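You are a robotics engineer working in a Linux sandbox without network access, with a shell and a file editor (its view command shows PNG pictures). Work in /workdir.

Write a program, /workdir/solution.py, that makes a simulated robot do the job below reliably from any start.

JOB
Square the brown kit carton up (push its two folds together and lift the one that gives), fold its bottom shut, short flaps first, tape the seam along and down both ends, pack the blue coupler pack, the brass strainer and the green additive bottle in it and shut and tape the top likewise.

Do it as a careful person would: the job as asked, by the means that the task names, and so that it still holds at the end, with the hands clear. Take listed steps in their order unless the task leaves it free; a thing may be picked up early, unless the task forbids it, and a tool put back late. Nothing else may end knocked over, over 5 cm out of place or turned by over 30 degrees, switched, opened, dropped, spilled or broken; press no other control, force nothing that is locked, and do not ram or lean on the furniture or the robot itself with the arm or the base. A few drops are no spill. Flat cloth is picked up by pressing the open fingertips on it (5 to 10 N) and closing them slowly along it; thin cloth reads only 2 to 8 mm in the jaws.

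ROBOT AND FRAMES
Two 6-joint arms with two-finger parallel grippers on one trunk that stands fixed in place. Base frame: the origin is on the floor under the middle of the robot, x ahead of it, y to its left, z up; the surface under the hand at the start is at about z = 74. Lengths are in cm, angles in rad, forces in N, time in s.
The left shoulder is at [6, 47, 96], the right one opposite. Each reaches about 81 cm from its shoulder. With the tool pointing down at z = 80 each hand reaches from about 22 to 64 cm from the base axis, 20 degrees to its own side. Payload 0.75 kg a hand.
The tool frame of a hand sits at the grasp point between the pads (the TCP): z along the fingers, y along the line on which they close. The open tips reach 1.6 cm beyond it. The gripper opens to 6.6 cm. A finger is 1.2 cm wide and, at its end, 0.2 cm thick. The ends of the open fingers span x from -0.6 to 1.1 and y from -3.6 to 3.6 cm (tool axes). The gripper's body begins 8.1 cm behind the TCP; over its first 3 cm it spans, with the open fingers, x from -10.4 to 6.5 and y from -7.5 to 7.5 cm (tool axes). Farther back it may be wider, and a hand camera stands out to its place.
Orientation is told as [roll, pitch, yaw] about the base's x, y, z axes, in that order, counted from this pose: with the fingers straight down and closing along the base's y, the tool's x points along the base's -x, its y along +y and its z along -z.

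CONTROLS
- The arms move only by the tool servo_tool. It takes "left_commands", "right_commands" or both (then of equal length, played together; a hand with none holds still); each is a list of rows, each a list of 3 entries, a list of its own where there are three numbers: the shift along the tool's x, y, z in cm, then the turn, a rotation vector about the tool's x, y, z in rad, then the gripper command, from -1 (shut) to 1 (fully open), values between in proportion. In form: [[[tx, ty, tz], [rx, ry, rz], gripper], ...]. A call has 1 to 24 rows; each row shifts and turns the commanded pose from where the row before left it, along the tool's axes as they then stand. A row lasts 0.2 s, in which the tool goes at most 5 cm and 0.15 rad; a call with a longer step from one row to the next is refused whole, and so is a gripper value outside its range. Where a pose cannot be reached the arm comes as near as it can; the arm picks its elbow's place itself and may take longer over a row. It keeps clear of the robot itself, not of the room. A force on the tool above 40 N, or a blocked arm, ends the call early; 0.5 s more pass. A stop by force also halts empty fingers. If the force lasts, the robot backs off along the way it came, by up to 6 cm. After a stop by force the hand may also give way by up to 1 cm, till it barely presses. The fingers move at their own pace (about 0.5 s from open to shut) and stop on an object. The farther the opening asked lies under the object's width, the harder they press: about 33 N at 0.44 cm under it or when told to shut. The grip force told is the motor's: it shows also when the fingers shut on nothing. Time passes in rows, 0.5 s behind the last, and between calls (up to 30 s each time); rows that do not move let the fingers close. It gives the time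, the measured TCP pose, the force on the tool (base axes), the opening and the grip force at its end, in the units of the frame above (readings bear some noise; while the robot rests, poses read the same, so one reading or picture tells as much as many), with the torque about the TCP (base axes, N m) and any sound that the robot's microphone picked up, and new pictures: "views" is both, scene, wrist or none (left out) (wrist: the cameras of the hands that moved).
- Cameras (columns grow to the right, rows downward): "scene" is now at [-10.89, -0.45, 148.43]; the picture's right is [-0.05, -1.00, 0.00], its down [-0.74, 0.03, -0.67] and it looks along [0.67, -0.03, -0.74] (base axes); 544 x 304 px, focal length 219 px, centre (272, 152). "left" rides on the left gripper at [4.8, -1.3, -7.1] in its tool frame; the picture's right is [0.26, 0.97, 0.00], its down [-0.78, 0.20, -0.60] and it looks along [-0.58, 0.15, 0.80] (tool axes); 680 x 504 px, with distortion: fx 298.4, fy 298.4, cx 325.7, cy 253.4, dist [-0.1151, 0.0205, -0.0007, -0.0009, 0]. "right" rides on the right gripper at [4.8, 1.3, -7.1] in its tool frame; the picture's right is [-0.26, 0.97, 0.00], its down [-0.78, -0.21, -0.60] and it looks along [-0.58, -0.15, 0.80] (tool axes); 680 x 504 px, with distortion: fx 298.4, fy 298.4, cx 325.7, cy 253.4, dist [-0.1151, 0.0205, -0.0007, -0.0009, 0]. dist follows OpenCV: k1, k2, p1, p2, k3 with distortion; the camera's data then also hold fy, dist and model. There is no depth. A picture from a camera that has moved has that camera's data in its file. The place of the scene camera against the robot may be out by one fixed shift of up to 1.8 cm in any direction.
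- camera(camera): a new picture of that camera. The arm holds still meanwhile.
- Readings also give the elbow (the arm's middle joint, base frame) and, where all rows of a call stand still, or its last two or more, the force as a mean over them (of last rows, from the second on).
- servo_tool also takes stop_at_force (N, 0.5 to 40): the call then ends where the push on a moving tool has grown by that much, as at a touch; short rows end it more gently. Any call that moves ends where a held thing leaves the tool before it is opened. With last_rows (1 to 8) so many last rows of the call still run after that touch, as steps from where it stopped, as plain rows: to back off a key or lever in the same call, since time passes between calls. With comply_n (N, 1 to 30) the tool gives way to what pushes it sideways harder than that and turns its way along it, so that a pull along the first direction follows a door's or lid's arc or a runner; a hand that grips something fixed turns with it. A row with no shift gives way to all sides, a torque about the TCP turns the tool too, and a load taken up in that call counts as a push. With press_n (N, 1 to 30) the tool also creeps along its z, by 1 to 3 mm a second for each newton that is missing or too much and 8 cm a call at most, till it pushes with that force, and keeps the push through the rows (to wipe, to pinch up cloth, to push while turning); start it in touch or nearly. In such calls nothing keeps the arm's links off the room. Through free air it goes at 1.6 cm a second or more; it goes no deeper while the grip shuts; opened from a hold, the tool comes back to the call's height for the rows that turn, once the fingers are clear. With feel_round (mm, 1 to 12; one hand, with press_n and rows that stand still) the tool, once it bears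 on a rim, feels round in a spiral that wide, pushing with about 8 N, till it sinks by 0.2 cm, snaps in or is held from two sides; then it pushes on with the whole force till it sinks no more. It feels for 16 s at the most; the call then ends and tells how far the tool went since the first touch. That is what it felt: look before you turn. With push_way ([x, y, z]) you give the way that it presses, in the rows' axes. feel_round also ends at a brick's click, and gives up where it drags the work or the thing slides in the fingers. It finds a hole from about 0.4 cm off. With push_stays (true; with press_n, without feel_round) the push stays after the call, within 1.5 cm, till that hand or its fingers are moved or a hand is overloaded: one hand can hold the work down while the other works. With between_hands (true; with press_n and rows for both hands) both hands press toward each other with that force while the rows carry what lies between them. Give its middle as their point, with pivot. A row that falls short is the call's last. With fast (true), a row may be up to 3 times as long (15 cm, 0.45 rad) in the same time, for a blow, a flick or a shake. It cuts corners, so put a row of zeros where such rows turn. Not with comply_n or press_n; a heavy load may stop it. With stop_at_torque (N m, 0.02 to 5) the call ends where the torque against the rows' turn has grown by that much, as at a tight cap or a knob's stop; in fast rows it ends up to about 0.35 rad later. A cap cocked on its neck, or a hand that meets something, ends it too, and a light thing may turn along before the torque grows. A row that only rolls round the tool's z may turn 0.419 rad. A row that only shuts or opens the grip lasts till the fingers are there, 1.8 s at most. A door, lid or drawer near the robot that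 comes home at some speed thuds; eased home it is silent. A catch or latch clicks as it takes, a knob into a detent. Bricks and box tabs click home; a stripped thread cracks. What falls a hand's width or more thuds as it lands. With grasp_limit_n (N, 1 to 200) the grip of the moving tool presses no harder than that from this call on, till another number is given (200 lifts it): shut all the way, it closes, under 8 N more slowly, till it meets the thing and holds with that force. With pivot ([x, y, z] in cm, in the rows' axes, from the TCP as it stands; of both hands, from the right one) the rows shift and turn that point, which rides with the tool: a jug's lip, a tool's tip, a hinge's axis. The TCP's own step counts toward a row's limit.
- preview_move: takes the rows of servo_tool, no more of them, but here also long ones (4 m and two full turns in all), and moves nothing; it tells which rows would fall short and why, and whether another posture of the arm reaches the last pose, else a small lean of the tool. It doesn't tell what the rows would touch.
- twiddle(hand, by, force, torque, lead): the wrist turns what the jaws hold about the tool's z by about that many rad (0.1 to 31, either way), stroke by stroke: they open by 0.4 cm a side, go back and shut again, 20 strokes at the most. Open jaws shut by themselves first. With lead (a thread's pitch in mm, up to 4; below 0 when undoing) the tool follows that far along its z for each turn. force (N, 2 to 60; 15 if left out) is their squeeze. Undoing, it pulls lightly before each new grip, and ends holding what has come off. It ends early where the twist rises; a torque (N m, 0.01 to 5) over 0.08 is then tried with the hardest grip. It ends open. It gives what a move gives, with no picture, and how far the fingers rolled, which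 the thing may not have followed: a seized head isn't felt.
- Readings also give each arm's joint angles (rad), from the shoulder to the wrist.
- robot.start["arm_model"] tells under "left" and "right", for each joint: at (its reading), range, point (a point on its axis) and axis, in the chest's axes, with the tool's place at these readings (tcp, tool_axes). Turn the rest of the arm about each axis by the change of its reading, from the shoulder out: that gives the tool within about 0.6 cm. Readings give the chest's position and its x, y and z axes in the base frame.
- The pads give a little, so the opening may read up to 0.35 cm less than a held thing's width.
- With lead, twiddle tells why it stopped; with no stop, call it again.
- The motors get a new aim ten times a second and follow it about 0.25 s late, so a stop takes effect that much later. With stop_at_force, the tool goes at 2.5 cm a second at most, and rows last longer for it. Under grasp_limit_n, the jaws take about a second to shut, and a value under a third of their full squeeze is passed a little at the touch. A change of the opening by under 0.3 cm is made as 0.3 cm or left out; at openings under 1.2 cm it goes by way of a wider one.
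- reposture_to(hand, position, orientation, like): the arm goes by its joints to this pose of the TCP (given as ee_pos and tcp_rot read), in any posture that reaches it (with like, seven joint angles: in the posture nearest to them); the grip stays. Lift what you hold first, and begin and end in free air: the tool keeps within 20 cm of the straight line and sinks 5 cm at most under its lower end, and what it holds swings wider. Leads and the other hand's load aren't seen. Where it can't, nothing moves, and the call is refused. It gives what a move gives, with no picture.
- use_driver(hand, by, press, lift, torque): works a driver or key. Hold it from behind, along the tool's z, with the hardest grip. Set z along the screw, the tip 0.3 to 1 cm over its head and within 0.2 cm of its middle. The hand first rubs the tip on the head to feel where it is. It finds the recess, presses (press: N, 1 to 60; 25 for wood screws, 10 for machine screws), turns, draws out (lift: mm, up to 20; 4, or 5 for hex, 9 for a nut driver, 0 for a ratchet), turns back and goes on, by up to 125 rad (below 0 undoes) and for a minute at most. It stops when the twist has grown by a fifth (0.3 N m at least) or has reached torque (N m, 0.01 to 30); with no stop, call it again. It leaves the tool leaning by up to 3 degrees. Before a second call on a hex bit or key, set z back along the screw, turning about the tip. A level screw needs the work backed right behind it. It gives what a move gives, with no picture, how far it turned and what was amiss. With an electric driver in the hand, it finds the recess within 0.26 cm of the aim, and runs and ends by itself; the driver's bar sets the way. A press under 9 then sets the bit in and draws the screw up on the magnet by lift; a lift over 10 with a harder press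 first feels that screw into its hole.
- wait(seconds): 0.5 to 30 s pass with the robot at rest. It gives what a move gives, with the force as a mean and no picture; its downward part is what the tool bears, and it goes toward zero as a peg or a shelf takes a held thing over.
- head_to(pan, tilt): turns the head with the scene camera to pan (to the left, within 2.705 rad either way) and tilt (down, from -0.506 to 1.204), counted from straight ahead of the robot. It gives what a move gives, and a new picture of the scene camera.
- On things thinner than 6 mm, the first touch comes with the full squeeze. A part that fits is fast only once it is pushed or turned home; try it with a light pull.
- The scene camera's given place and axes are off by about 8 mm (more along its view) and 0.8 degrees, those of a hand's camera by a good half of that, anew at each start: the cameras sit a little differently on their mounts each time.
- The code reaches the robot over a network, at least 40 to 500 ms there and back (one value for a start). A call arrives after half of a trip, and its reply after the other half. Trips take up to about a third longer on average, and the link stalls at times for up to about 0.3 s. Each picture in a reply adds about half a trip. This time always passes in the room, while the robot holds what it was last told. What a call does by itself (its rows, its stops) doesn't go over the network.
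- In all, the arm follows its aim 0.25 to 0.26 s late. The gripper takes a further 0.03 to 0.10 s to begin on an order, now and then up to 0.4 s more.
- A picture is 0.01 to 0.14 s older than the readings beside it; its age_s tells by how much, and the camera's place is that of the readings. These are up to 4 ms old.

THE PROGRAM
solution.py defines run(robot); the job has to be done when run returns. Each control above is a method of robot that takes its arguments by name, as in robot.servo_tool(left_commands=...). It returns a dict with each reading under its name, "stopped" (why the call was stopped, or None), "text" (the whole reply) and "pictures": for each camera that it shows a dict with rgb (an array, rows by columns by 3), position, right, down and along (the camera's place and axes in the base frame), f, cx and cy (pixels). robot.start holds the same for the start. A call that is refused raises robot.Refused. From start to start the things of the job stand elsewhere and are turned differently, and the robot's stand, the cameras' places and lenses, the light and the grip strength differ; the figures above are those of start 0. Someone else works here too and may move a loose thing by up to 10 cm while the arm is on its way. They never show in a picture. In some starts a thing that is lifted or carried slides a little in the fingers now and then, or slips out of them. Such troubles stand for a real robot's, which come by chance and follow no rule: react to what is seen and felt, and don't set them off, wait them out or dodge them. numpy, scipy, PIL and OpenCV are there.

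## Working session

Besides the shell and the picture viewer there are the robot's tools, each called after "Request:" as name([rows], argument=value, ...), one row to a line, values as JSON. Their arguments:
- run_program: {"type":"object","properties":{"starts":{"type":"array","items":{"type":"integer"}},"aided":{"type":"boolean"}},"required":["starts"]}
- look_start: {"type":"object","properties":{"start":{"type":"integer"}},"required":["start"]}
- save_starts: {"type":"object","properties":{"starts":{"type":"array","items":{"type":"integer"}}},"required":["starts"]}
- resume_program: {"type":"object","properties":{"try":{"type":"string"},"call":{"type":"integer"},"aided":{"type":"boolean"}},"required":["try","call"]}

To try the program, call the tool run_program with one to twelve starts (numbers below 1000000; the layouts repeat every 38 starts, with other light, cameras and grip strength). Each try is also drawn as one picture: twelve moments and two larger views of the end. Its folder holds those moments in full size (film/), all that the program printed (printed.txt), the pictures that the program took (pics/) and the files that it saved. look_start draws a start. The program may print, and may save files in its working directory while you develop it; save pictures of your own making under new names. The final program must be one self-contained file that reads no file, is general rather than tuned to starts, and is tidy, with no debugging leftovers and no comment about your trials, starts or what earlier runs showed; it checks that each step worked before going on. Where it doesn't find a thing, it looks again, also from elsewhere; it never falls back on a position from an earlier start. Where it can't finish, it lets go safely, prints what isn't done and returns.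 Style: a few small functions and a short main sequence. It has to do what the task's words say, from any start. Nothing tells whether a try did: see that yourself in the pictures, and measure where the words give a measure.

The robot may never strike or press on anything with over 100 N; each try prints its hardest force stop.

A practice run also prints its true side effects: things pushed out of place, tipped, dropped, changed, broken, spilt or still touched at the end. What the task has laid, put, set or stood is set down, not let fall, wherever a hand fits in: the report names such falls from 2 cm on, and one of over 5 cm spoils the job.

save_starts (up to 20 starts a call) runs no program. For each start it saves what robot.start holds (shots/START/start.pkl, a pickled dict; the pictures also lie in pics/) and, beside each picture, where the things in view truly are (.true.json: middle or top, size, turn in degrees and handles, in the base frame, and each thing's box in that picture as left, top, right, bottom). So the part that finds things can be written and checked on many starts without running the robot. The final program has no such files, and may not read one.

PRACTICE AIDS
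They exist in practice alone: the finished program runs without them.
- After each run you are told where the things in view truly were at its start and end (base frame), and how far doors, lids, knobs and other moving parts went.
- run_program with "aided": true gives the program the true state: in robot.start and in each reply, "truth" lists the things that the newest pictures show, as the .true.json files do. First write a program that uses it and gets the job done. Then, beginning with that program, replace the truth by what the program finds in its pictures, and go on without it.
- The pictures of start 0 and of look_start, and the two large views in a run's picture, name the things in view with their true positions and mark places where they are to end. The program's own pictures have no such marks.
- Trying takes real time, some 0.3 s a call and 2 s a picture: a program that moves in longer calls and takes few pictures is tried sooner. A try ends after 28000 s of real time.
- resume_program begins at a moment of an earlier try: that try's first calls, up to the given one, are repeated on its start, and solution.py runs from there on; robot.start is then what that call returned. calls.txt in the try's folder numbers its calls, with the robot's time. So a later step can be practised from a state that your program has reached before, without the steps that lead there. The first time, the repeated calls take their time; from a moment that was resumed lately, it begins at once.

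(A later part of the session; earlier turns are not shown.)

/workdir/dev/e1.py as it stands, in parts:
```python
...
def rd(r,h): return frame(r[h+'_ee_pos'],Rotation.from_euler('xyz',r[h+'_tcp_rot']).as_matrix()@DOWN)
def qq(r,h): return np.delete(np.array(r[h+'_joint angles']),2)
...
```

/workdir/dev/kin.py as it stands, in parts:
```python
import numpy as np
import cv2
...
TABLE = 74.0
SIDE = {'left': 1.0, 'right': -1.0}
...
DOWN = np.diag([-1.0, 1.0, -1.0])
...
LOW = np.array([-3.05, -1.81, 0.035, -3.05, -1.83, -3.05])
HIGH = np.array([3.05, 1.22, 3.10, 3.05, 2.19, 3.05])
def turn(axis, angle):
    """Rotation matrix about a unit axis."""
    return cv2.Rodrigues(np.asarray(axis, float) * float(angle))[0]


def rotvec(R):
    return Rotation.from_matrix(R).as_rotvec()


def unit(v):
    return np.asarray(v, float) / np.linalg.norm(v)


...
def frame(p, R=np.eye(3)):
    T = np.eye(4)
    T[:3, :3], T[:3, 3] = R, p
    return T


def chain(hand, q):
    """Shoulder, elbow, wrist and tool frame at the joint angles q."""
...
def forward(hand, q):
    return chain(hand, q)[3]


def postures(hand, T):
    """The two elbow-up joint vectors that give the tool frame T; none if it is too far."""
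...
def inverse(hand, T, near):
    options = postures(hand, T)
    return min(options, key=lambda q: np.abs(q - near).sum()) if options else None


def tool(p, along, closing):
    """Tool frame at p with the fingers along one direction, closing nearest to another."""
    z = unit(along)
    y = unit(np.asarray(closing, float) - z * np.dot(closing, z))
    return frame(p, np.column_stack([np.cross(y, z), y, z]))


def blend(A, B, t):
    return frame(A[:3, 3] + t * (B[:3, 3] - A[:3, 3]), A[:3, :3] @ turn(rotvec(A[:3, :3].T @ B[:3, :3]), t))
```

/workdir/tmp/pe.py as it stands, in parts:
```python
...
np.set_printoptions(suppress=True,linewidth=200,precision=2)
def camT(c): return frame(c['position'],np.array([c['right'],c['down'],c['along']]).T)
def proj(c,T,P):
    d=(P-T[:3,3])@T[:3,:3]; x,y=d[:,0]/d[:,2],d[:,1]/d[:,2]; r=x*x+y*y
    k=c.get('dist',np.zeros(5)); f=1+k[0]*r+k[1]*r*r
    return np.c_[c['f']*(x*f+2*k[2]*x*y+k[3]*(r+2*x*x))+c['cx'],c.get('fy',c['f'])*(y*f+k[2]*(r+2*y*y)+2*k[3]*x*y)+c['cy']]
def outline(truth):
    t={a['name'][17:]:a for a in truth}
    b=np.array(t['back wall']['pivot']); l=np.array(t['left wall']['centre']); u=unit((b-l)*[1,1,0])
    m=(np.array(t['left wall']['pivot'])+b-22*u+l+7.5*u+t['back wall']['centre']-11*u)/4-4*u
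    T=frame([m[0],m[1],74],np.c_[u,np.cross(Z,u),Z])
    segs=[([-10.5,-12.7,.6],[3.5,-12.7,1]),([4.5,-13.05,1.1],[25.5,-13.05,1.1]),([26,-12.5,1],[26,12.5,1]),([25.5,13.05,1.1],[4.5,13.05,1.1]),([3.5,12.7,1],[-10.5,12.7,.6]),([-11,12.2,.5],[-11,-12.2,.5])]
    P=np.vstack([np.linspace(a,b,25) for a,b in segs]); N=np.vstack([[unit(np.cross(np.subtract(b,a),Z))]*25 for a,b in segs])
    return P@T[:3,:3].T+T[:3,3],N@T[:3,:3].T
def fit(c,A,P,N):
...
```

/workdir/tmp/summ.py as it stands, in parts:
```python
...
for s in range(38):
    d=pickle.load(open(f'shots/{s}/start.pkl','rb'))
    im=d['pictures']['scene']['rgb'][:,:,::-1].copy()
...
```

```bash
cd /workdir && cat > tmp/pe2.py <<'E'
import sys,json; sys.path.insert(0,'tmp')
from pe import *
L=pickle.load(open(sys.argv[1]+'/log.pkl','rb'))
P,N=outline(json.load(open(f"shots/{int(sys.argv[1].split('start')[1])%38}/pics/000_scene.true.json"))['things'])
def grav(h,q):
    def U(q):
        s,e,w,T=chain(h,q); return 9.8e-2*(.8*(s[2]*.3+e[2]*.7)+.75*(e[2]+w[2])/2+.8*(T@[-1.5,0,-11,1])[2])
    return -np.array([(U(q+d*1e-4)-U(q))/1e-4 for d in np.eye(6)])
for h in SIDE:
    D=[]; prev=None
    for e in L:
        c=e['r']['pictures'].get(h); q=qq(e['r'],h)
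        if c is not None:
            A=rd(e['r'],h); x,n,m,co=fit(c,A,P,N)
            v=np.sign(inverse(h,e['paths'][h][-1],q)-inverse(h,e['paths'][h][max(0,len(e['paths'][h])-3)],q))
            if n>85 and abs(x[1])<2: D.append((c,q,co,grav(h,q),v))
    for name,use in [('off',[]),('off+tcp',[3]),('off+comp',[0]),('off+gback',[1]),('off+vback',[2]),('off+comp+gback',[0,1]),('all',[0,1,2,3])]:
        def res(x):
            out=[x[6:9]*5,x[9:12]*2,x*.1]; y=np.zeros((4,6)); y[use]=x[12:].reshape(-1,6)
            for c,q,(P3,p2,n,M),g,v in D:
                T=frame(y[3,:3])@forward(h,q+np.radians(x[:6]+y[0]*g+y[1]*np.tanh(g/.03)-y[2]*v))@frame(y[3,3:])@M@frame(x[6:9],turn(x[9:12],np.pi/180))
                out.append(((proj(c,T,P3)-p2)*n).sum(1))
            return np.concatenate(out)
        o=least_squares(res,np.zeros(12+6*len(use)),loss='soft_l1',max_nfev=40)
        print(h,len(D),name,np.median(np.abs(o.fun)).round(2),np.percentile(np.abs(o.fun),90).round(2),*o.x.reshape(-1,6))
E
python3 tmp/pe2.py runs/005_start14
```

```text
left 10 off 0.62 2.25 [-1.25 -0.17  0.2   2.03  1.08 -1.33] [ 0.82 -0.28  0.58  0.01 -0.4  -1.6 ]
left 10 off+tcp 0.54 1.97 [-0.64 -0.44  0.63  2.    1.19  0.56] [-0.01  0.01 -0.04 -0.42 -1.51 -0.59] [ 0.79  0.04 -0.11  0.46  1.03  0.58]
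left 10 off+comp 0.58 2.16 [-1.24 -0.35 -1.3   2.15  1.22 -1.64] [ 0.79 -0.34  0.73 -0.12 -0.36 -1.63] [-0.   -0.01  0.44  0.66  0.06  7.35]
left 10 off+gback 0.57 1.98 [-1.27 -0.41  0.2   2.26  1.25 -1.46] [ 0.73 -0.35  1.    0.09 -0.67 -1.08] [ 0.   -0.41  0.2   0.38  0.18  1.01]
left 10 off+vback 0.61 2.21 [-1.23  0.01  0.14  2.09  1.11 -1.62] [ 0.81 -0.29  0.47 -0.19 -0.32 -1.81] [0.08 0.03 0.03 0.07 0.06 0.11]
left 10 off+comp+gback 0.45 1.91 [-1.23 -0.71 -0.09  2.35  1.32 -1.39] [ 0.66 -0.48  1.09 -0.   -0.48 -0.93] [-0.    0.05  0.21 -1.08  1.49  8.62] [-0.   -0.71 -0.09  0.68 -0.29  0.51]
left 10 all 0.45 1.7 [-1.03 -1.67 -1.11  2.62  1.35 -1.2 ] [-0.01  0.01 -0.01 -0.18 -0.73 -0.51] [ -0.     0.17   1.15   0.5    0.32 -18.09] [-0.   -1.68 -1.11  0.58 -0.25  2.23] [-0.04  0.05 -0.07 -0.05  0.02  0.15] [ 0.54  0.04  0.09 -0.12  0.59  1.55]
right 12 off 0.61 2.2 [-0.75  0.52 -0.69  3.29  0.17  1.67] [ 0.02 -0.05  0.26  0.21 -0.51 -0.34]
right 12 off+tcp 0.56 2.24 [-0.93  1.43 -0.74  3.16 -0.22  1.3 ] [-0.01  0.01  0.01  0.1  -0.58 -0.36] [-0.19  0.11  0.85 -0.06  0.14  0.32]
right 12 off+comp 0.59 2.13 [-1.02 -0.16  0.08  3.62  0.01  1.3 ] [ 0.28  0.04  0.35  0.27 -0.52 -0.59] [ 0.    0.06 -0.03  0.55 -0.39  3.24]
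right 12 off+gback 0.55 2.16 [-0.86  0.41 -0.35  1.7   0.15  1.35] [ 0.16 -0.06  0.11  0.1  -0.51 -0.57] [-0.    0.41 -0.35 -1.72 -0.1   0.33]
right 12 off+vback 0.64 2.11 [-0.8  -0.35  0.06  3.08 -0.02  1.75] [ 0.12  0.11  0.59  0.52 -0.32 -0.37] [-0.03  0.02  0.1   0.01  0.02  0.36]
right 12 off+comp+gback 0.52 2.13 [-1.11 -0.19  0.15  1.82  0.01  1.07] [ 0.39  0.05  0.37  0.35 -0.53 -0.71] [-0.    0.09 -0.07  0.66  0.83  0.2 ] [-0.   -0.19  0.15 -1.84 -0.16  0.53]
right 12 all 0.55 2.04 [-1.19 -0.09  0.89  2.03 -0.25  1.64] [-0.01  0.    0.01  0.32 -0.48 -0.29] [  0.     0.    -0.32   2.23   1.59 -14.23] [-0.   -0.09  0.89 -2.04 -0.23 -0.01] [-0.03 -0.01  0.09 -0.06 -0.06  0.49] [ 0.   -0.23  0.45 -0.57  0.42  0.72]
```

```bash
cd /workdir && cat > tmp/t.py <<'E'
import sys,json; sys.path.insert(0,'tmp')
from pe import *
ims=[]
for s in range(38):
    r=pickle.load(open(f'shots/{s}/start.pkl','rb')); c=r['pictures']['scene']
    print(s,c['position'],c['f'],r['pictures']['left']['f'],r['left_ee_pos'],r['right_ee_pos'],end=' |\n' if s%2 else ' | ')
    xs,ys=np.meshgrid(np.arange(95,5,-.5),np.arange(70,-90,-.5),indexing='ij')
    p=proj(c,camT(c),np.c_[xs.ravel(),ys.ravel(),np.full(xs.size,74)]).reshape(*xs.shape,2).astype(np.float32)
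    im=cv2.remap(c['rgb'][:,:,::-1].copy(),p,None,cv2.INTER_LINEAR)
    for x in range(20,81,20):
        for y in range(-60,61,20): cv2.circle(im,((70-y)*2,(95-x)*2),1,(0,0,255),-1)
    cv2.putText(im,str(s),(3,14),0,.5,(0,255,255)); ims.append(im)
ims+=[ims[0]*0]*2
cv2.imwrite('tmp/a.png',np.vstack([np.hstack(ims[i*5:i*5+5]) for i in range(8)]))
E
python3 tmp/t.py
```

```text
0 [-10.89  -0.45 148.43] 219.0 298.4 [27.21, 10.19, 108.69] [32.31, -14.55, 105.91] | 1 [-10.19   1.48 149.68] 204.3 298.4 [31.82, 15.57, 104.83] [26.17, -12.51, 109.07] |
2 [-11.67  -2.   147.68] 238.0 298.4 [32.33, 14.51, 101.58] [31.81, -15.44, 104.35] | 3 [-11.01  -1.37 148.38] 209.6 298.4 [33.99, 9.67, 97.57] [30.5, -17.98, 110.03] |
4 [-12.76   3.72 147.15] 200.5 298.4 [43.33, 36.46, 105.12] [34.02, -9.99, 104.54] | 5 [-12.12   1.39 147.08] 245.4 298.4 [32.57, 14.0, 102.43] [32.76, -13.45, 100.56] |
6 [-11.03   2.42 148.62] 236.6 298.4 [26.35, 12.24, 108.61] [32.12, -14.93, 102.93] | 7 [-12.34  -2.86 147.22] 206.3 298.4 [34.98, 5.29, 97.52] [44.42, -34.75, 104.0] |
8 [-12.63  -0.72 146.5 ] 232.1 298.4 [33.17, 12.45, 103.78] [36.86, -19.82, 103.76] | 9 [-12.78  -2.93 146.82] 219.5 298.4 [34.19, 9.37, 97.57] [30.4, -18.18, 109.24] |
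10 [-12.42   1.89 146.88] 236.9 298.4 [37.9, 17.76, 100.7] [34.77, -6.48, 97.5] | 11 [-11.73   1.07 147.44] 182.6 298.4 [32.88, 13.2, 103.37] [27.68, -8.58, 105.2] |
12 [-11.86  -2.8  147.72] 225.1 298.4 [34.73, 6.84, 100.06] [34.78, -30.74, 103.83] | 13 [-10.99  -1.01 148.33] 200.5 298.4 [35.11, 4.27, 97.45] [35.64, -21.99, 107.24] |
14 [-12.32   1.43 146.87] 185.5 298.4 [42.67, 39.64, 105.47] [34.96, -5.72, 102.09] | 15 [-10.72  -2.13 148.97] 232.7 298.4 [28.69, 4.24, 104.85] [29.33, -19.85, 110.76] |
16 [-11.13  -0.25 148.09] 206.3 298.4 [41.34, 21.15, 97.7] [32.24, -14.66, 105.64] | 17 [-11.96  -0.81 147.16] 222.0 298.4 [28.56, 5.08, 104.61] [35.4, -22.31, 105.55] |
18 [-12.43   2.39 146.99] 203.0 298.4 [34.67, 7.2, 97.62] [31.28, -16.65, 106.03] | 19 [-10.92  -2.21 148.71] 233.1 298.4 [36.48, 20.46, 104.68] [27.36, -9.71, 107.87] |
20 [-11.64   0.91 147.52] 219.6 298.4 [34.35, 8.45, 103.72] [30.13, -18.67, 109.97] | 21 [-12.21   3.17 147.47] 206.1 298.4 [31.88, 15.54, 106.19] [34.13, -9.62, 104.72] |
22 [-13.3   -1.45 146.03] 244.1 298.4 [31.49, 16.27, 105.89] [33.61, -11.21, 102.58] | 23 [-13.11  -0.87 146.1 ] 212.7 298.4 [31.48, 16.29, 108.47] [26.3, -12.26, 109.4] |
24 [-10.65  -2.08 149.06] 231.5 298.4 [28.1, 7.16, 105.56] [31.35, -16.43, 109.43] | 25 [-12.66  -0.42 146.46] 223.6 298.4 [26.11, 12.65, 107.74] [34.25, -9.22, 104.23] |
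26 [-12.63  -2.03 146.71] 186.9 298.4 [34.3, 8.97, 104.22] [31.8, -15.57, 105.04] | 27 [-12.06  -1.45 147.15] 229.0 298.4 [32.29, 14.62, 103.77] [30.6, -17.86, 108.53] |
28 [-11.46   2.78 148.19] 209.6 298.4 [34.28, 69.98, 104.46] [26.27, -12.22, 108.06] | 29 [-10.97  -3.22 149.06] 194.2 298.4 [34.29, 8.7, 99.88] [39.65, -30.63, 104.24] |
30 [-11.12   3.22 148.83] 193.9 298.4 [35.75, 21.67, 103.52] [34.35, -8.46, 100.3] | 31 [-12.64  -1.67 146.62] 216.4 298.4 [27.17, 10.17, 107.58] [27.13, -10.46, 105.97] |
32 [-11.04   0.67 148.23] 227.4 298.4 [32.98, 12.99, 101.03] [33.07, -12.73, 102.99] | 33 [-12.88   1.17 146.33] 192.1 298.4 [34.87, 6.3, 102.28] [33.97, -24.42, 109.84] |
34 [-13.04   2.35 146.42] 219.5 298.4 [38.22, 23.75, 103.33] [33.13, -12.54, 101.77] | 35 [-12.94   2.42 146.53] 205.1 298.4 [36.53, 20.51, 104.66] [26.79, -11.08, 107.23] |
36 [-11.34   3.53 148.68] 227.1 298.4 [32.43, 14.25, 105.99] [37.68, -18.08, 97.72] | 37 [-11.55   1.93 147.82] 196.9 298.4 [33.45, 11.72, 99.85] [31.16, -16.84, 106.83] |
```

View /workdir/tmp/a.png

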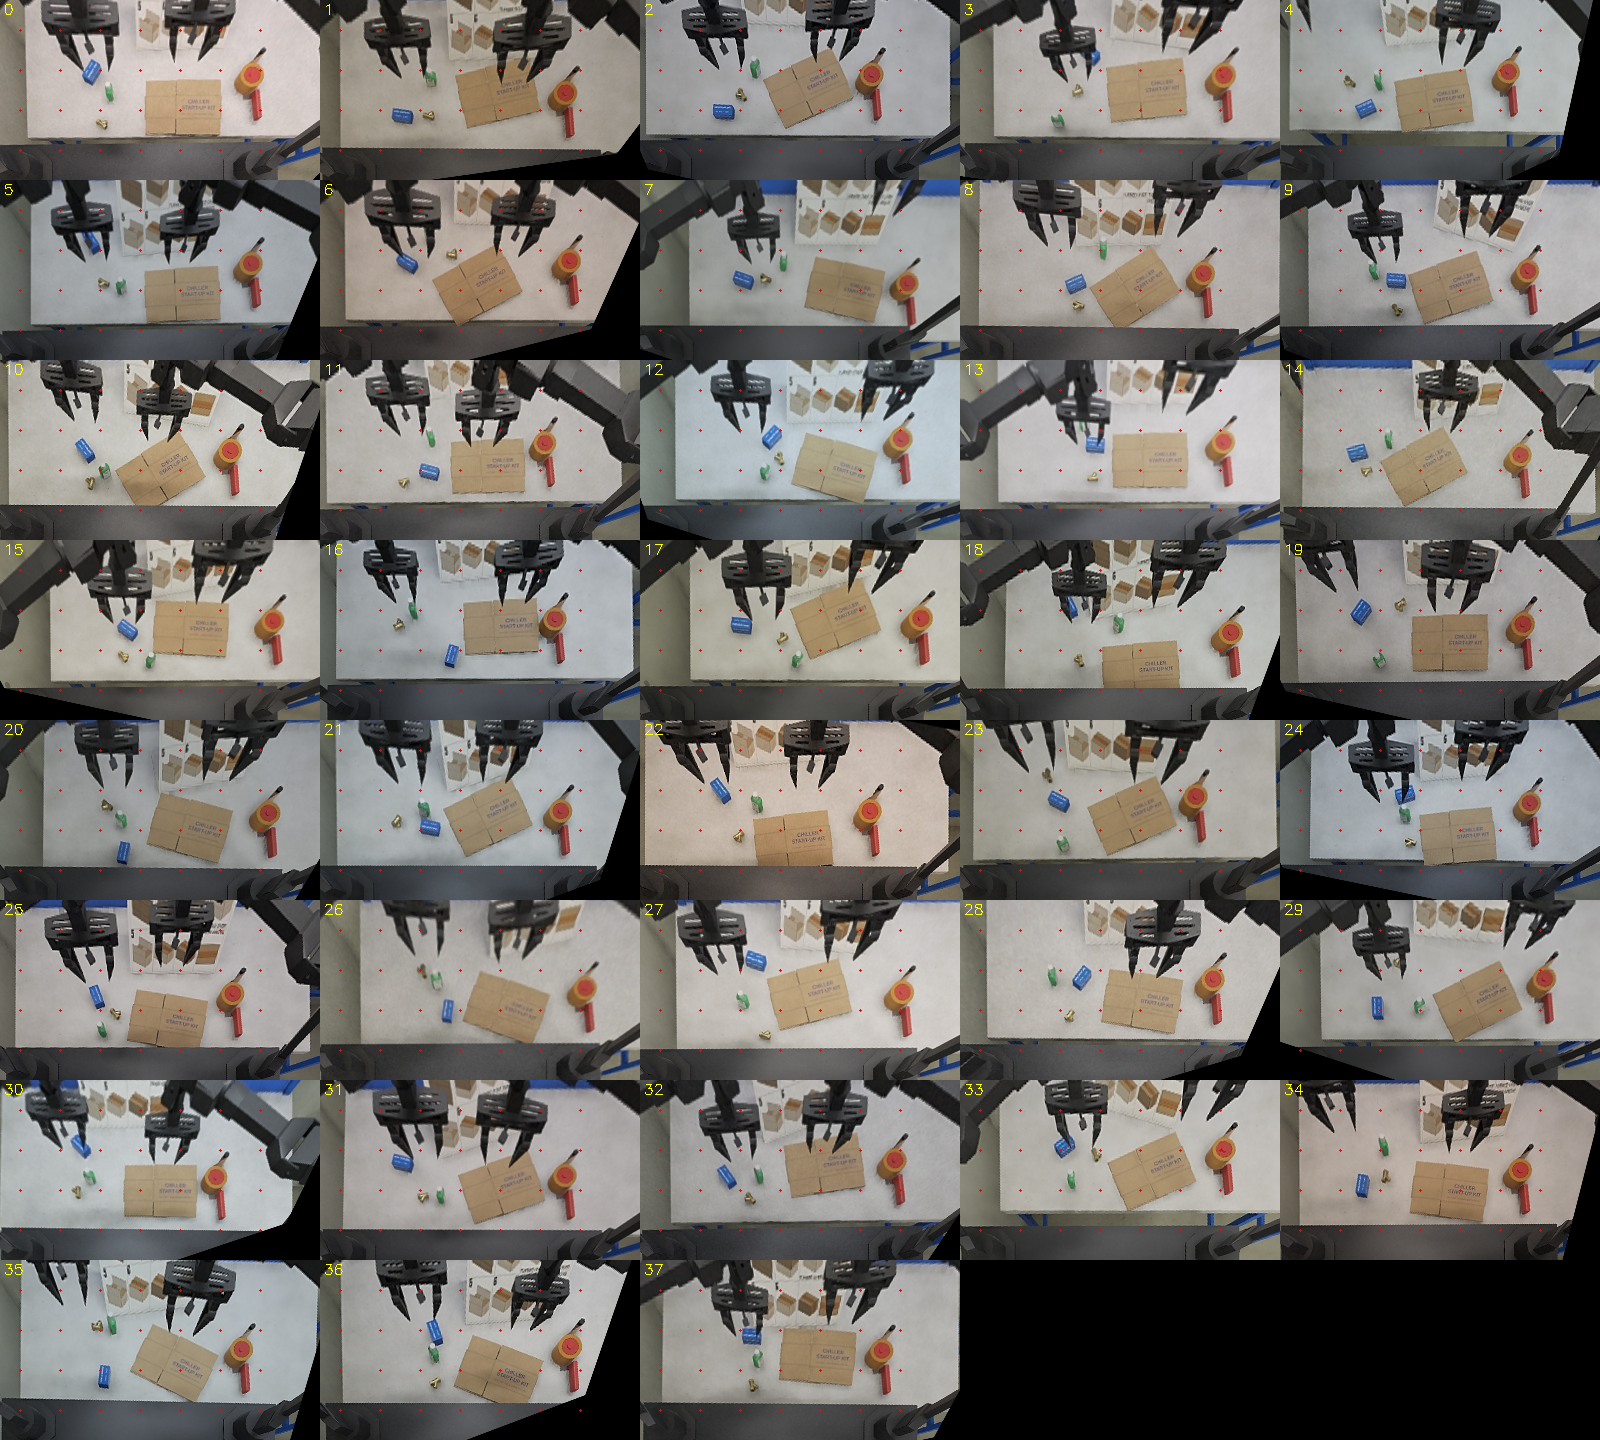

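```bash
cd /workdir && cat > dev/vis.py <<'E'


# ---------------------------------------------------------------- pictures

def carry(T, points):
    return np.asarray(points, float) @ T[:3, :3].T + T[:3, 3]


def nudge(x):
    """Frame from a shift and a rotation vector."""
    return frame(x[:3], turn(x[3:6], 1))


class View:
    """One picture, its lens, and the colour maps that the searches run on."""

    def __init__(self, name, picture, q):
        self.name, self.q, self.rgb = name, q, picture['rgb']
        self.stated = frame(picture['position'], np.array([picture[k] for k in ('right', 'down', 'along')]).T)
        self.pose = self.stated
        self.mount = None if q is None else inv(forward(name, q)) @ self.stated
        self.focal = np.array([picture['f'], picture.get('fy', picture['f'])])
        self.centre = np.array([picture['cx'], picture['cy']]) - 0.5
        self.dist = np.array(picture.get('dist', np.zeros(5)), float)
        smooth = cv2.GaussianBlur(self.rgb.astype(np.float32), (0, 0), 0.8)
        flat = smooth[::4, ::4].reshape(-1, 3)
        white = np.median(flat[flat.min(1) >= np.percentile(flat.min(1), 92)], axis=0)
        if np.ptp(white) > 0.25 * white.max():
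            white = np.full(3, white.max())
        self.colour = smooth / white
        r, g, b = self.colour.transpose(2, 0, 1)
        self.bright = self.colour.max(2)
        self.brown = (r - b) / (r + b + 0.15)

    def correct(self, cal):
        """Take the camera's pose from a calibration."""
        c = cal[self.name]
        self.pose = self.stated @ nudge(c) if self.q is None else forward(self.name, self.q + c[6:]) @ self.mount @ nudge(c)
        return self

    def pixels(self, points):
        d = (np.asarray(points, float) - self.pose[:3, 3]) @ self.pose[:3, :3]
        xy = d[..., :2] / np.maximum(d[..., 2:], 0.1)
        r = np.minimum((xy ** 2).sum(-1, keepdims=True), 4.0)
        k1, k2, p1, p2, _ = self.dist
        skew = np.array([p2, p1])
        return (xy * (1 + k1 * r + k2 * r * r + 2 * (xy @ skew)[..., None]) + r * skew) * self.focal + self.centre

    def rays(self, pixels):
        xy = (np.asarray(pixels, float).reshape(-1, 1, 2) - self.centre) / self.focal
        xy = cv2.undistortPointsIter(xy, np.eye(3), self.dist, None, None, (cv2.TERM_CRITERIA_COUNT, 20, 0))[:, 0]
        return np.column_stack([xy, np.ones(len(xy))]) @ self.pose[:3, :3].T

    def on_level(self, pixels, z):
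        rays = self.rays(pixels)
        return self.pose[:3, 3] + rays * ((z - self.pose[2, 3]) / np.minimum(rays[:, 2:], -1e-3))


def sample(image, pixels):
    return map_coordinates(image, [pixels[..., 1], pixels[..., 0]], order=1, cval=np.nan)


def first_hit(eye, points, frames, halves):
    """Share of the way from the eye to each point at which the first box is met."""
    back = inv(frames)
    start = (back[:, :3, :3] @ eye + back[:, :3, 3])[:, None]
    way = (points - eye) @ back[:, :3, :3].transpose(0, 2, 1) + 1e-9
    a, b = (-halves[:, None] - start) / way, (halves[:, None] - start) / way
    enter, leave = np.minimum(a, b).max(2), np.maximum(a, b).min(2)
    return np.where((enter < leave) & (enter > 0), enter, np.inf).min(0)


def outline(view, frames, halves, step=1.0):
    """Points on the silhouette of a set of boxes: box index, place in the box, pixel, outward normal."""
    eye, found = view.pose[:3, 3], []
    for i, (T, h) in enumerate(zip(frames, halves)):
        c = carry(inv(T), eye)
        for a, s, t in itertools.product(range(3), (-1, 1), (-1, 1)):
            corner, along = np.roll([0, s, t], a), np.eye(3)[a]
            if h[a] > 0.6 and np.count_nonzero(corner * c > h) == 1:
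                p = corner * h + np.linspace(0.4 - h[a], h[a] - 0.4, int(2 * h[a] / step) + 1)[:, None] * along
                out = unit(np.cross(along, p[0] - c))
                out = T[:3, :3] @ out * np.sign(out @ corner)
                found.append((np.full(len(p), i), p, carry(T, p), np.tile(out, (len(p), 1))))
    index, local, world, out = (np.concatenate(v) for v in zip(*found))
    out *= np.linalg.norm(world - eye, axis=1, keepdims=True) / view.focal[0]
    free = (world - eye) @ view.pose[:3, 2] > 2
    for gap in (0.3, 2.0, 5.0):
        free &= np.isinf(first_hit(eye, world + gap * out, frames, halves))
    pixel = view.pixels(world[free])
    tangent = view.pixels(world[free] + 0.01 * np.cross(out[free], world[free] - eye)) - pixel
    normal = tangent[:, ::-1] * [-1, 1] / np.linalg.norm(tangent, axis=1, keepdims=True)
    return index[free], local[free], pixel, normal


def brown_edges(view, pixel, normal, reach):
    """Where brown ends along each normal, and which of these edges are clear."""
    steps = np.arange(-reach - 3, reach + 3.1)
    line = pixel[:, None] + steps[:, None] * normal[:, None]
    brown, bright = sample(view.brown, line), sample(view.bright, line)
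    blue = sample(view.colour[..., 2], line)
    drop = np.nan_to_num(brown[:, :-4] - brown[:, 4:])
    clear = (drop > 0.07) & (brown[:, :-4] > 0.13) & (brown[:, 4:] < 0.13) & (bright[:, 4:] > 0.42)
    score = np.nan_to_num(blue[:, 3:-1] - blue[:, 1:-3])
    best = np.clip((score * clear * (1 - 0.5 * np.abs(steps[2:-2]) / (reach + 1))).argmax(1), 1, score.shape[1] - 2)
    rows = np.arange(len(pixel))
    a, b, c = (score[rows, best + k] for k in (-1, 0, 1))
    offset = steps[best + 2] + np.clip(0.5 * (a - c) / np.minimum(a - 2 * b + c, -1e-6), -0.5, 0.5)
    return pixel + offset[:, None] * normal, clear[rows, best] & (b > 0.03) & (b >= np.maximum(a, c))


def match(view, model, reach, edges=brown_edges):
    index, local, pixel, normal = outline(view, *model)
    seen, good = edges(view, pixel, normal, reach)
    return index[good], local[good], seen[good], normal[good]


def misfit(view, frames, matches):
    index, local, seen, normal = matches
    world = np.einsum('nij,nj->ni', frames[index, :3, :3], local) + frames[index, :3, 3]
    return ((view.pixels(world) - seen) * normal).sum(1)


def settle(residual, x, prior, spread, noise, rounds=3):
    """Robust Gauss-Newton steps on pixel residuals, with a Gaussian prior."""
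    x = np.array(x, float)
    for _ in range(rounds):
        r = residual(x)
        J = np.column_stack([(residual(x + d * 1e-3) - r) * 1e3 for d in np.diag(spread)])
        w = 0.15 / (noise ** 2 + r ** 2)
        x -= spread * np.linalg.solve(J.T @ (J * w[:, None]) + np.eye(len(x)), J.T @ (w * r) + (x - prior) / spread)
    return x


# ---------------------------------------------------------------- the carton's shape

LENGTH, WIDTH, DEPTH, BOARD, FLAP = 22.0, 15.0, 10.0, 0.36, 7.6
LYING = np.column_stack([X, -Z, Y])


def carton(T, angle=np.pi / 2, bottom=np.zeros(4), top=np.zeros(4)):
    """The twelve boards of the carton. Its frame has x along the seam and z from bottom to top;
    the walls are counted -x, -y, +x, +y, and a flap's angle grows as it is folded in."""
    slant = WIDTH / 2 * np.array([np.cos(angle), -np.sin(angle), 0])
    corners = [s * LENGTH / 2 * X + t * slant for s, t in ((-1, -1), (-1, 1), (1, 1), (1, -1), (-1, -1))]
    frames, halves = [], []
    for i, (a, b) in enumerate(zip(corners, corners[1:])):
        half, height = np.linalg.norm(b - a) / 2, DEPTH / 2 + BOARD * (0.5 + i % 2)
        R = turn(Z, np.arctan2(b[1] - a[1], b[0] - a[0]))
        wall = T @ frame((a + b) / 2 - R[:, 1] * BOARD / 2, R)
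        frames.append(wall)
        halves.append([half, BOARD / 2, height])
        for end, fold in ((-1, bottom[i]), (1, top[i])):
            frames.append(wall @ frame(end * height * Z, turn(X, -end * fold)) @ frame(end * FLAP / 2 * Z))
            halves.append([half - SLOT[i % 2], BOARD / 2, FLAP / 2])
    return np.array(frames), np.array(halves)

SLOT = (0.4, 0.2)


def lying(x, y, yaw, angle):
    """Frame of the carton on its long wall; x, y is the middle of that wall."""
    return frame([x, y, TABLE + BOARD], turn(Z, yaw)) @ frame(WIDTH / 2 * np.array([np.cos(angle), 0, np.sin(angle)]), LYING)
E
sed -i 's/^import numpy as np/import itertools\nimport numpy as np\nfrom numpy.linalg import inv\nfrom scipy.ndimage import map_coordinates/' dev/kin.py
cat > dev/mot.py <<'E'


# ---------------------------------------------------------------- motion

FRICTION = np.array([0.004, 0.017, 0.009, 0.004, 0.006, 0.004])


class Stuck(Exception):
    """A step of the job can't be done."""


class Rig:
    """The robot, with its calibration and with moves to true poses in the base frame."""

    def __init__(self, robot):
        self.robot, self.reply = robot, robot.start
        self.cal = {'scene': np.zeros(6), 'left': np.zeros(12), 'right': np.zeros(12)}
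        self.aim = {h: self.read_pose(h) for h in SIDE}
        self.goal = {h: self.joints(h) for h in SIDE}
        self.lead = {h: np.zeros(6) for h in SIDE}
        self.grip = {h: 1.0 for h in SIDE}

    def read_pose(self, hand):
        return frame(self.reply[hand + '_ee_pos'], Rotation.from_euler('xyz', self.reply[hand + '_tcp_rot']).as_matrix() @ DOWN)

    def joints(self, hand):
        return np.delete(self.reply[hand + '_joint angles'], 2)

    def pose(self, hand):
        return forward(hand, self.joints(hand) + self.cal[hand][6:])

    def target(self, hand):
        return forward(hand, self.goal[hand] + self.cal[hand][6:])

    def views(self):
        return [View(n, p, self.joints(n) if n in SIDE else None).correct(self.cal) for n, p in self.reply['pictures'].items()]

    def look(self, name):
        picture = self.robot.camera(camera=name)['pictures'][name]
        return View(name, picture, self.joints(name) if name in SIDE else None).correct(self.cal)

    def solve(self, hand, T, near):
        q = inverse(hand, T, near)
        if q is None:
            raise Stuck('the %s hand cannot reach %s' % (hand, T[:3, 3].round(1)))
        return np.clip(q - self.cal[hand][6:], LOW, HIGH)

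    def track(self, hand, q, stop):
        """Joint vectors on the way to a stop: straight to a frame, or by the joints to a joint vector."""
        if stop.ndim == 1:
            return np.linspace(q, stop, 13)
        start, path = forward(hand, q + self.cal[hand][6:]), [q]
        for t in np.linspace(0, 1, 13)[1:]:
            path.append(self.solve(hand, blend(start, stop, t), path[-1]))
        return np.array(path)

    def plan(self, stops, speed):
        """One joint vector a row for each hand; the hands pass their stops together."""
        paths = {h: [self.goal[h]] for h in stops}
        for k in range(max(map(len, stops.values()))):
            for h, s in stops.items():
                paths[h].extend(self.track(h, paths[h][-1], s[min(k, len(s) - 1)])[1:])
        cost = 1e-6
        for h, path in paths.items():
            T = np.array([forward(h, q) for q in path])
            D = inv(T[:-1]) @ T[1:]
            cost = np.maximum.reduce([cost + np.zeros(len(D)), np.linalg.norm(D[:, :3, 3], axis=1) / (0.2 * speed),
                                      np.linalg.norm(rotvec(D[:, :3, :3]), axis=1) / min(0.11, 0.012 * speed),
                                      np.abs(np.diff(path, axis=0)).max(1) / 0.15])
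        clock = np.r_[0, np.cumsum(cost)]
        ticks = np.linspace(0, clock[-1], int(np.ceil(clock[-1])) + 1)[1:]
        return {h: np.column_stack([np.interp(ticks, clock, j) for j in np.transpose(p)]) for h, p in paths.items()}

    def rows(self, hand, path):
        """Servo rows along a joint path, led by what the joints' friction holds back."""
        rows = []
        for q in path:
            self.lead[hand] = np.clip(self.lead[hand] + np.clip(4 * (q - self.goal[hand]), -FRICTION, FRICTION), -FRICTION, FRICTION)
            D = inv(self.aim[hand]) @ forward(hand, np.clip(q + self.lead[hand], LOW, HIGH))
            shift, spin = D[:3, 3], rotvec(D[:3, :3])
            shift, spin = shift / max(1, np.linalg.norm(shift) / 4.95), spin / max(1, np.linalg.norm(spin) / 0.149)
            self.goal[hand], self.aim[hand] = q, self.aim[hand] @ nudge(np.r_[shift, spin])
            rows.append([shift.tolist(), spin.tolist(), float(self.grip[hand])])
        return rows

    def move(self, left=None, right=None, speed=18.0, views='none', rest=0, **options):
        """Move one or both hands through their stops. False if the robot stopped on the way."""
        stops = {h: s if isinstance(s, list) else [s] for h, s in (('left', left), ('right', right)) if s is not None}
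        paths = {h: np.vstack([p] + [p[-1]] * rest) for h, p in self.plan(stops, speed).items()}
        count = len(next(iter(paths.values())))
        for k in range(0, count, 24):
            commands = {h + '_commands': self.rows(h, p[k:k + 24]) for h, p in paths.items()}
            self.reply = self.robot.servo_tool(views=views if k + 24 >= count else 'none', **commands, **options)
            if self.reply['stopped']:
                for h in stops:
                    self.aim[h], self.goal[h], self.lead[h] = self.read_pose(h), self.joints(h), np.zeros(6)
                return False
        return True

    def jaws(self, views='none', **openings):
        """Set the openings in cm and wait for the fingers."""
        self.grip.update({h: w / 3.3 - 1 for h, w in openings.items()})
        self.move(rest=3, views=views, **{h: self.goal[h] for h in openings})


def gaze(hand, eye, target, roll):
    """Tool frame that puts the hand's camera at eye, with the target seen just clear of the fingers."""
    camera = np.array([4.8, -1.3 * SIDE[hand], -7.1])
    line = tool(camera, [-0.2, 0.05 * SIDE[hand], 1], Y)
    return tool(eye, np.subtract(target, eye), Y) @ frame(0, turn(Z, roll)) @ inv(line)
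E
cat > dev/dbg.py <<'E'
import pickle
np.set_printoptions(suppress=True,linewidth=200,precision=2)
class Spy:
    def __init__(s,robot):
        s.r=robot; s.start=robot.start; s.Refused=robot.Refused; s.log=[dict(name='start',r=robot.start)]; s.truth={}; s.rig=None; s.n=0
        s.note(robot.start)
    def note(s,r):
        for t in r.get('truth',[]): s.truth[t['name'].replace('brown kit carton ','')]=dict(t,n=s.n)
    def __getattr__(s,name):
        def f(**kw):
            r=getattr(s.r,name)(**kw); s.n+=1; s.note(r)
            import copy
            st=None if s.rig is None else copy.deepcopy({k:v for k,v in vars(s.rig).items() if k not in('robot','reply')})
            s.log.append(dict(name=name,kw=kw,r=r,rig=st))
            if r.get('stopped'): print('  STOPPED',s.n,r['stopped'])
            for k,v in r.items():
                if not any(w in k for w in ['ee_pos','tcp_rot','force','torque','grip_width','joint','elbow','chest','head','truth','pictures','text','stopped']) and k!='t': print('  MSG',s.n,k,v)
            return r
        return f
    def save(s): pickle.dump(s.log,open('log.pkl','wb'))
    def state(s,tag=''):
        o=[]
        for k,t in s.truth.items():
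            if t['n']!=s.n: continue
            if 'now' in t: o.append(''.join(w[:2] if i==0 else w[0] for i,w in enumerate(k.split()[:2]))+'=%d'%t['now'])
            elif k in('brown kit carton','red tape gun'): o.append('%s%s y%d t%d'%(k[-3:],t['centre'],t['yaw'],t['tilt']))
        r=s.rig.reply
        print(s.n,tag,' '.join(sorted(o)),*['|%s %s F%s w%.2f'%(h[0],s.rig.pose(h)[:3,3].round(1),np.round(r[h+'_wrist_force']),r[h+'_grip_width']) for h in SIDE])
def run(robot):
    spy=Spy(robot); rig=Rig(spy); spy.rig=rig
    try: main(rig,spy)
    except Exception:
        import traceback; print(traceback.format_exc()[-1500:])
    finally: spy.save()
E
cat > dev/e2.py <<'E'
def main(rig,spy):
    for h in SIDE:
        rig.reply=spy.reposture_to(hand=h,position=[34,SIDE[h]*22,102],orientation=[0,0,0]); print(rig.reply['text'][:60],rig.read_pose(h)[:3,3],rig.reply[h+'_tcp_rot'],rig.reply[h+'_wrist_force'])
        rig.aim[h]=frame([34,SIDE[h]*22,102],DOWN); rig.goal[h]=inverse(h,rig.aim[h],rig.joints(h))
    spy.head_to(pan=-0.1,tilt=0.9)
    print(spy.camera(camera='scene').keys())
    c=np.array(spy.truth['back wall']['centre'])+[0,7,0]
    rng=np.random.default_rng(0)
    for i in range(26):
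        tg={}
        for h in SIDE:
            while 1:
                eye=np.array([rng.uniform(22,54),SIDE[h]*rng.uniform(16,36)-6,rng.uniform(97,122)])
                T=gaze(h,eye,c,rng.uniform(-3,3))
                qs=[q for q in postures(h,T) if (q>LOW+.1).all() and (q<HIGH-.1).all() and q[2]>.6 and abs(q[4])>.3 and q[4]>0]
                if qs and all(forward(h,q)[2,3]>88 and forward(h,q)[0,3]<58 and SIDE[h]*(forward(h,q)[1,3]+6)>7 for q in np.linspace(rig.goal[h],qs[0],8)): break
            tg[h]=qs[0]
        rig.move(views='wrist',**tg)
        print(*[(1000*(rig.joints(h)-rig.goal[h])).astype(int) for h in SIDE],*[rig.pose(h)[:3,3]-rig.target(h)[:3,3] for h in SIDE])
E
cat > mk <<'E'
#!/bin/bash
cd /workdir; cat dev/kin.py dev/vis.py dev/mot.py $(for f in "$@"; do echo dev/$f.py; done) dev/dbg.py > solution.py; python3 -m py_compile solution.py
E
chmod +x mk; ./mk e2
```

```text
(no output)
```

Request:
run_program(starts=[19], aided=true)

```text
start 19: the program ran to its end; ended at 150 s after 41 calls; force stops 0; side effects: none; picture: runs/006_start19/film.png
truly, at the start (base frame, cm): brown kit carton middle [40.0, -7.5, 74.2], turned -90.0 degrees; blue coupler pack middle [53.9, 27.3, 75.7], turned -37.0 degrees; brown kit carton inside top [35.0, -7.5, 81.8], turned -90.0 degrees; brass strainer middle [57.4, 8.2, 75.2], turned 121.0 degrees; green additive bottle middle [30.4, 18.5, 77.9], turned 127.0 degrees; brown kit carton left bottom flap middle [31.0, -4.0, 74.8], turned to 0.0 degrees (shut 90.0, open 0.0); brown kit carton front bottom flap middle [30.6, -7.5, 74.2], turned to 0.0 degrees (shut 90.0, open 0.0); brown kit carton back bottom flap middle [30.6, -22.5, 75.1], turned to 0.0 degrees (shut 90.0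, open 0.0); brown kit carton left wall middle [40.0, -4.0, 74.8], turned to 2.0 degrees (shut 90.0, open 0.0); brown kit carton back wall middle [40.0, -22.5, 75.1], turned to 178.0 degrees (shut 90.0, open 0.0); brown kit carton left top flap middle [49.0, -4.0, 74.8], turned to 0.0 degrees (shut 90.0, open 0.0); brown kit carton front top flap middle [49.4, -7.5, 74.2], turned to 0.0 degrees (shut 90.0, open 0.0); brown kit carton back top flap middle [49.4, -22.5, 75.1], turned to 0.0 degrees (shut 90.0, open 0.0)
truly, at the end (base frame, cm): brown kit carton middle [40.0, -7.5, 74.2], turned -90.0 degrees; blue coupler pack middle [53.9, 27.3, 75.7], turned -37.0 degrees; brown kit carton inside top [35.0, -7.5, 81.8], turned -90.0 degrees; brass strainer middle [57.4, 8.2, 75.2], turned 121.0 degrees; green additive bottle middle [30.4, 18.5, 77.9], turned 127.0 degrees; brown kit carton back bottom flap middle [30.6, -22.5, 75.1], turned to 0.0 degrees (shut 90.0, open 0.0); brown kit carton right wall middle [40.0, -26.0, 74.4], turned to 2.0 degrees (shut 90.0, open 0.0); brown kit carton back wall middle [40.0, -22.5, 75.1], turned to 178.0 degrees (shut 90.0, open 0.0); red tape gun middle [41.4, -48.8, 76.9], turned 5.0 degrees; brown kit carton right top flap middle [49.0, -26.0, 74.4], turned to -0.0 degrees (shut 90.0, open 0.0); brown kit carton back top flap middle [49.4, -22.5, 75.1], turned to 0.0 degrees (shut 90.0, open 0.0); brown kit carton front bottom flap middle [30.6, -7.5, 74.2], turned to 0.0 degrees (shut 90.0, open 0.0); brown kit carton left bottom flap middle [31.0, -4.0, 74.8], turned to 0.0 degrees (shut 90.0, open 0.0); brown kit carton left top flap middle [49.0, -4.0, 74.8], turned to 0.0 degrees (shut 90.0, open 0.0); brown kit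 carton left wall middle [40.0, -4.0, 74.8], turned to 2.0 degrees (shut 90.0, open 0.0); brown kit carton front top flap middle [49.4, -7.5, 74.2], turned to 0.0 degrees (shut 90.0, open 0.0)
truly, parts that move: brown kit carton left bottom flap turns from 90 (shut) to 0 (open) degrees: 0 at the start, 0 to 0 on the way, 0 at the end; brown kit carton front bottom flap turns from 90 (shut) to 0 (open) degrees: 0 at the start, 0 to 0 on the way, 0 at the end; brown kit carton back bottom flap turns from 90 (shut) to 0 (open) degrees: 0 at the start, 0 to 0 on the way, 0 at the end; brown kit carton left wall turns from 90 (shut) to 0 (open) degrees: 2 at the start, 2 to 2 on the way, 2 at the end; brown kit carton back wall turns from 90 (shut) to 0 (open) degrees: 178 at the start, 178 to 178 on the way, 178 at the end; brown kit carton left top flap turns from 90 (shut) to 0 (open) degrees: 0 at the start, 0 to 0 on the way, 0 at the end; brown kit carton front top flap turns from 90 (shut) to 0 (open) degrees: 0 at the start, 0 to 0 on the way, 0 at the end; brown kit carton back top flap turns from 90 (shut) to 0 (open) degrees: 0 at the start, 0 to 0 on the way, 0 at the end
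t: 1.1
left_ee_pos: [34.22, 22.0, 100.76]
left_tcp_rot: [0.0 [ 34.22  22.   100.76] [0.023, 0.028, 0.0] [3.1, -2.5, 2.5]
t: 2.4
left_ee_pos: [34.14, 22.0, 100.72]
left_tcp_rot: [0.0 [ 34.04 -21.72 100.82] [-0.024, 0.023, 0.0] [2.9, 3.9, 0.8]
  MSG 4 taken 
dict_keys(['stopped', 'text', 'taken', 'truth', 'pictures'])
[-3 19  8  0  3 -7] [ 1 21  4 -5  1 -3] [-0.17  0.28 -1.22] [-0.01 -0.02 -1.02]
[-1 20  8 -4  0  0] [ 1 19 12 -5  0  2] [ 0.19  0.06 -1.44] [-0.19 -0.07 -1.27]
[ 1 17 10 -1 -1  0] [ 2 11  5 -5  0  3] [ 0.01 -0.08 -1.22] [ 0.14  0.06 -0.65]
[  2  18   2 -11  -1   3] [ 3  3  5 -1  3  0] [ 0.11  0.01 -1.1 ] [-0.17  0.01 -0.33]
[ 0 18  7 -8  2 -1] [-1 13 17  0 -3  0] [ 0.13  0.06 -1.05] [-0.09 -0.11 -1.11]
[ 2 22  4 -4  0  0] [ 2  2  7 -4 -2  0] [-0.13 -0.02 -1.08] [ 0.01 -0.04 -0.33]
[ 1 21  4 -5 -1 -3] [-2 17  9 -3 -4  0] [-0.06  0.03 -1.36] [-0.12 -0.17 -0.88]
[ 0 24 11  2 -1 -4] [-4  0  5 -1 -1 -2] [-0.28  0.16 -1.59] [-0.09 -0.17 -0.23]
[ 2 24  0 -4 10  3] [-2 16  8 -4  0  0] [-0.02 -0.11 -1.32] [-0.05 -0.17 -0.86]
[-1 19  9 -4  0 -4] [ 1 20  3 -2 -7  2] [ 0.28  0.06 -1.13] [ 0.14  0.02 -0.97]
[ 0 12  6 -6  0  6] [ 0  3  7 -2  2  0] [ 0.07  0.01 -0.8 ] [-0.1   0.   -0.34]
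[ 1 18  7  0  3 -2] [-4 13  9 -2  2 -3] [ 0.04 -0.13 -1.25] [-0.13 -0.21 -0.79]
[  6   3   1 -17   9  17] [-2 19  8 -5  1  3] [-0.08  0.05 -0.29] [ 0.24 -0.12 -0.97]
[-2 16  5  2  6 -4] [-4  8  6  1  2 -8] [ 0.06 -0.03 -0.96] [-0.02 -0.13 -0.51]
[-2 19  6 -7 -3  3] [ 0 20  6 -3  3 -2] [-0.03  0.22 -1.27] [ 0.19 -0.   -1.01]
[ 0 11  4 -8  2 12] [ 0 20  7 -5 -4 -3] [-0.22  0.08 -0.65] [-0.22 -0.14 -0.97]
[ 2  8  0 -7  3 10] [ 1 23  3 -6  1 -1] [-0.06 -0.01 -0.42] [-0.15 -0.09 -1.08]
[-1 18  8 -5  2  0] [-1  7  8 -1  1  3] [-0.01  0.19 -1.33] [-0.   -0.08 -0.6 ]
[-1 27 -4 -6  4  7] [ 0 21  5 -3 -6  0] [ 0.56  0.   -1.18] [-0.12 -0.09 -1.17]
[-2 22  2  1 10 -1] [ 0 25  0 -6  1  7] [ 0.    0.11 -1.37] [-0.1  -0.07 -1.04]
[-6 13  1 -3 10 -1] [-3 19  2  1  5 -1] [ 0.26  0.11 -0.65] [ 0.1  -0.03 -0.85]
[-2 13 13 -7 -2  5] [  0   5   1 -12   2  10] [-0.39  0.24 -0.99] [-0.11 -0.13 -0.32]
[ 0 21  8 -4  1 -1] [-2 20 12 -3 -6 -1] [-0.23  0.19 -1.47] [ 0.14 -0.12 -1.29]
[-1 30  0 -7  5  8] [ 0 22  1 -2 -2 -2] [ 0.26  0.06 -1.67] [-0.13 -0.03 -0.87]
[  3   6   0 -21   9  21] [ 3  4  6 -7 -2  2] [-0.1   0.06 -0.44] [-0.01 -0.04 -0.39]
[ 0 16 10 -4 -2  3] [-1  5  5 -4 -1  0] [ 0.17  0.02 -1.21] [-0.   -0.12 -0.35]
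```

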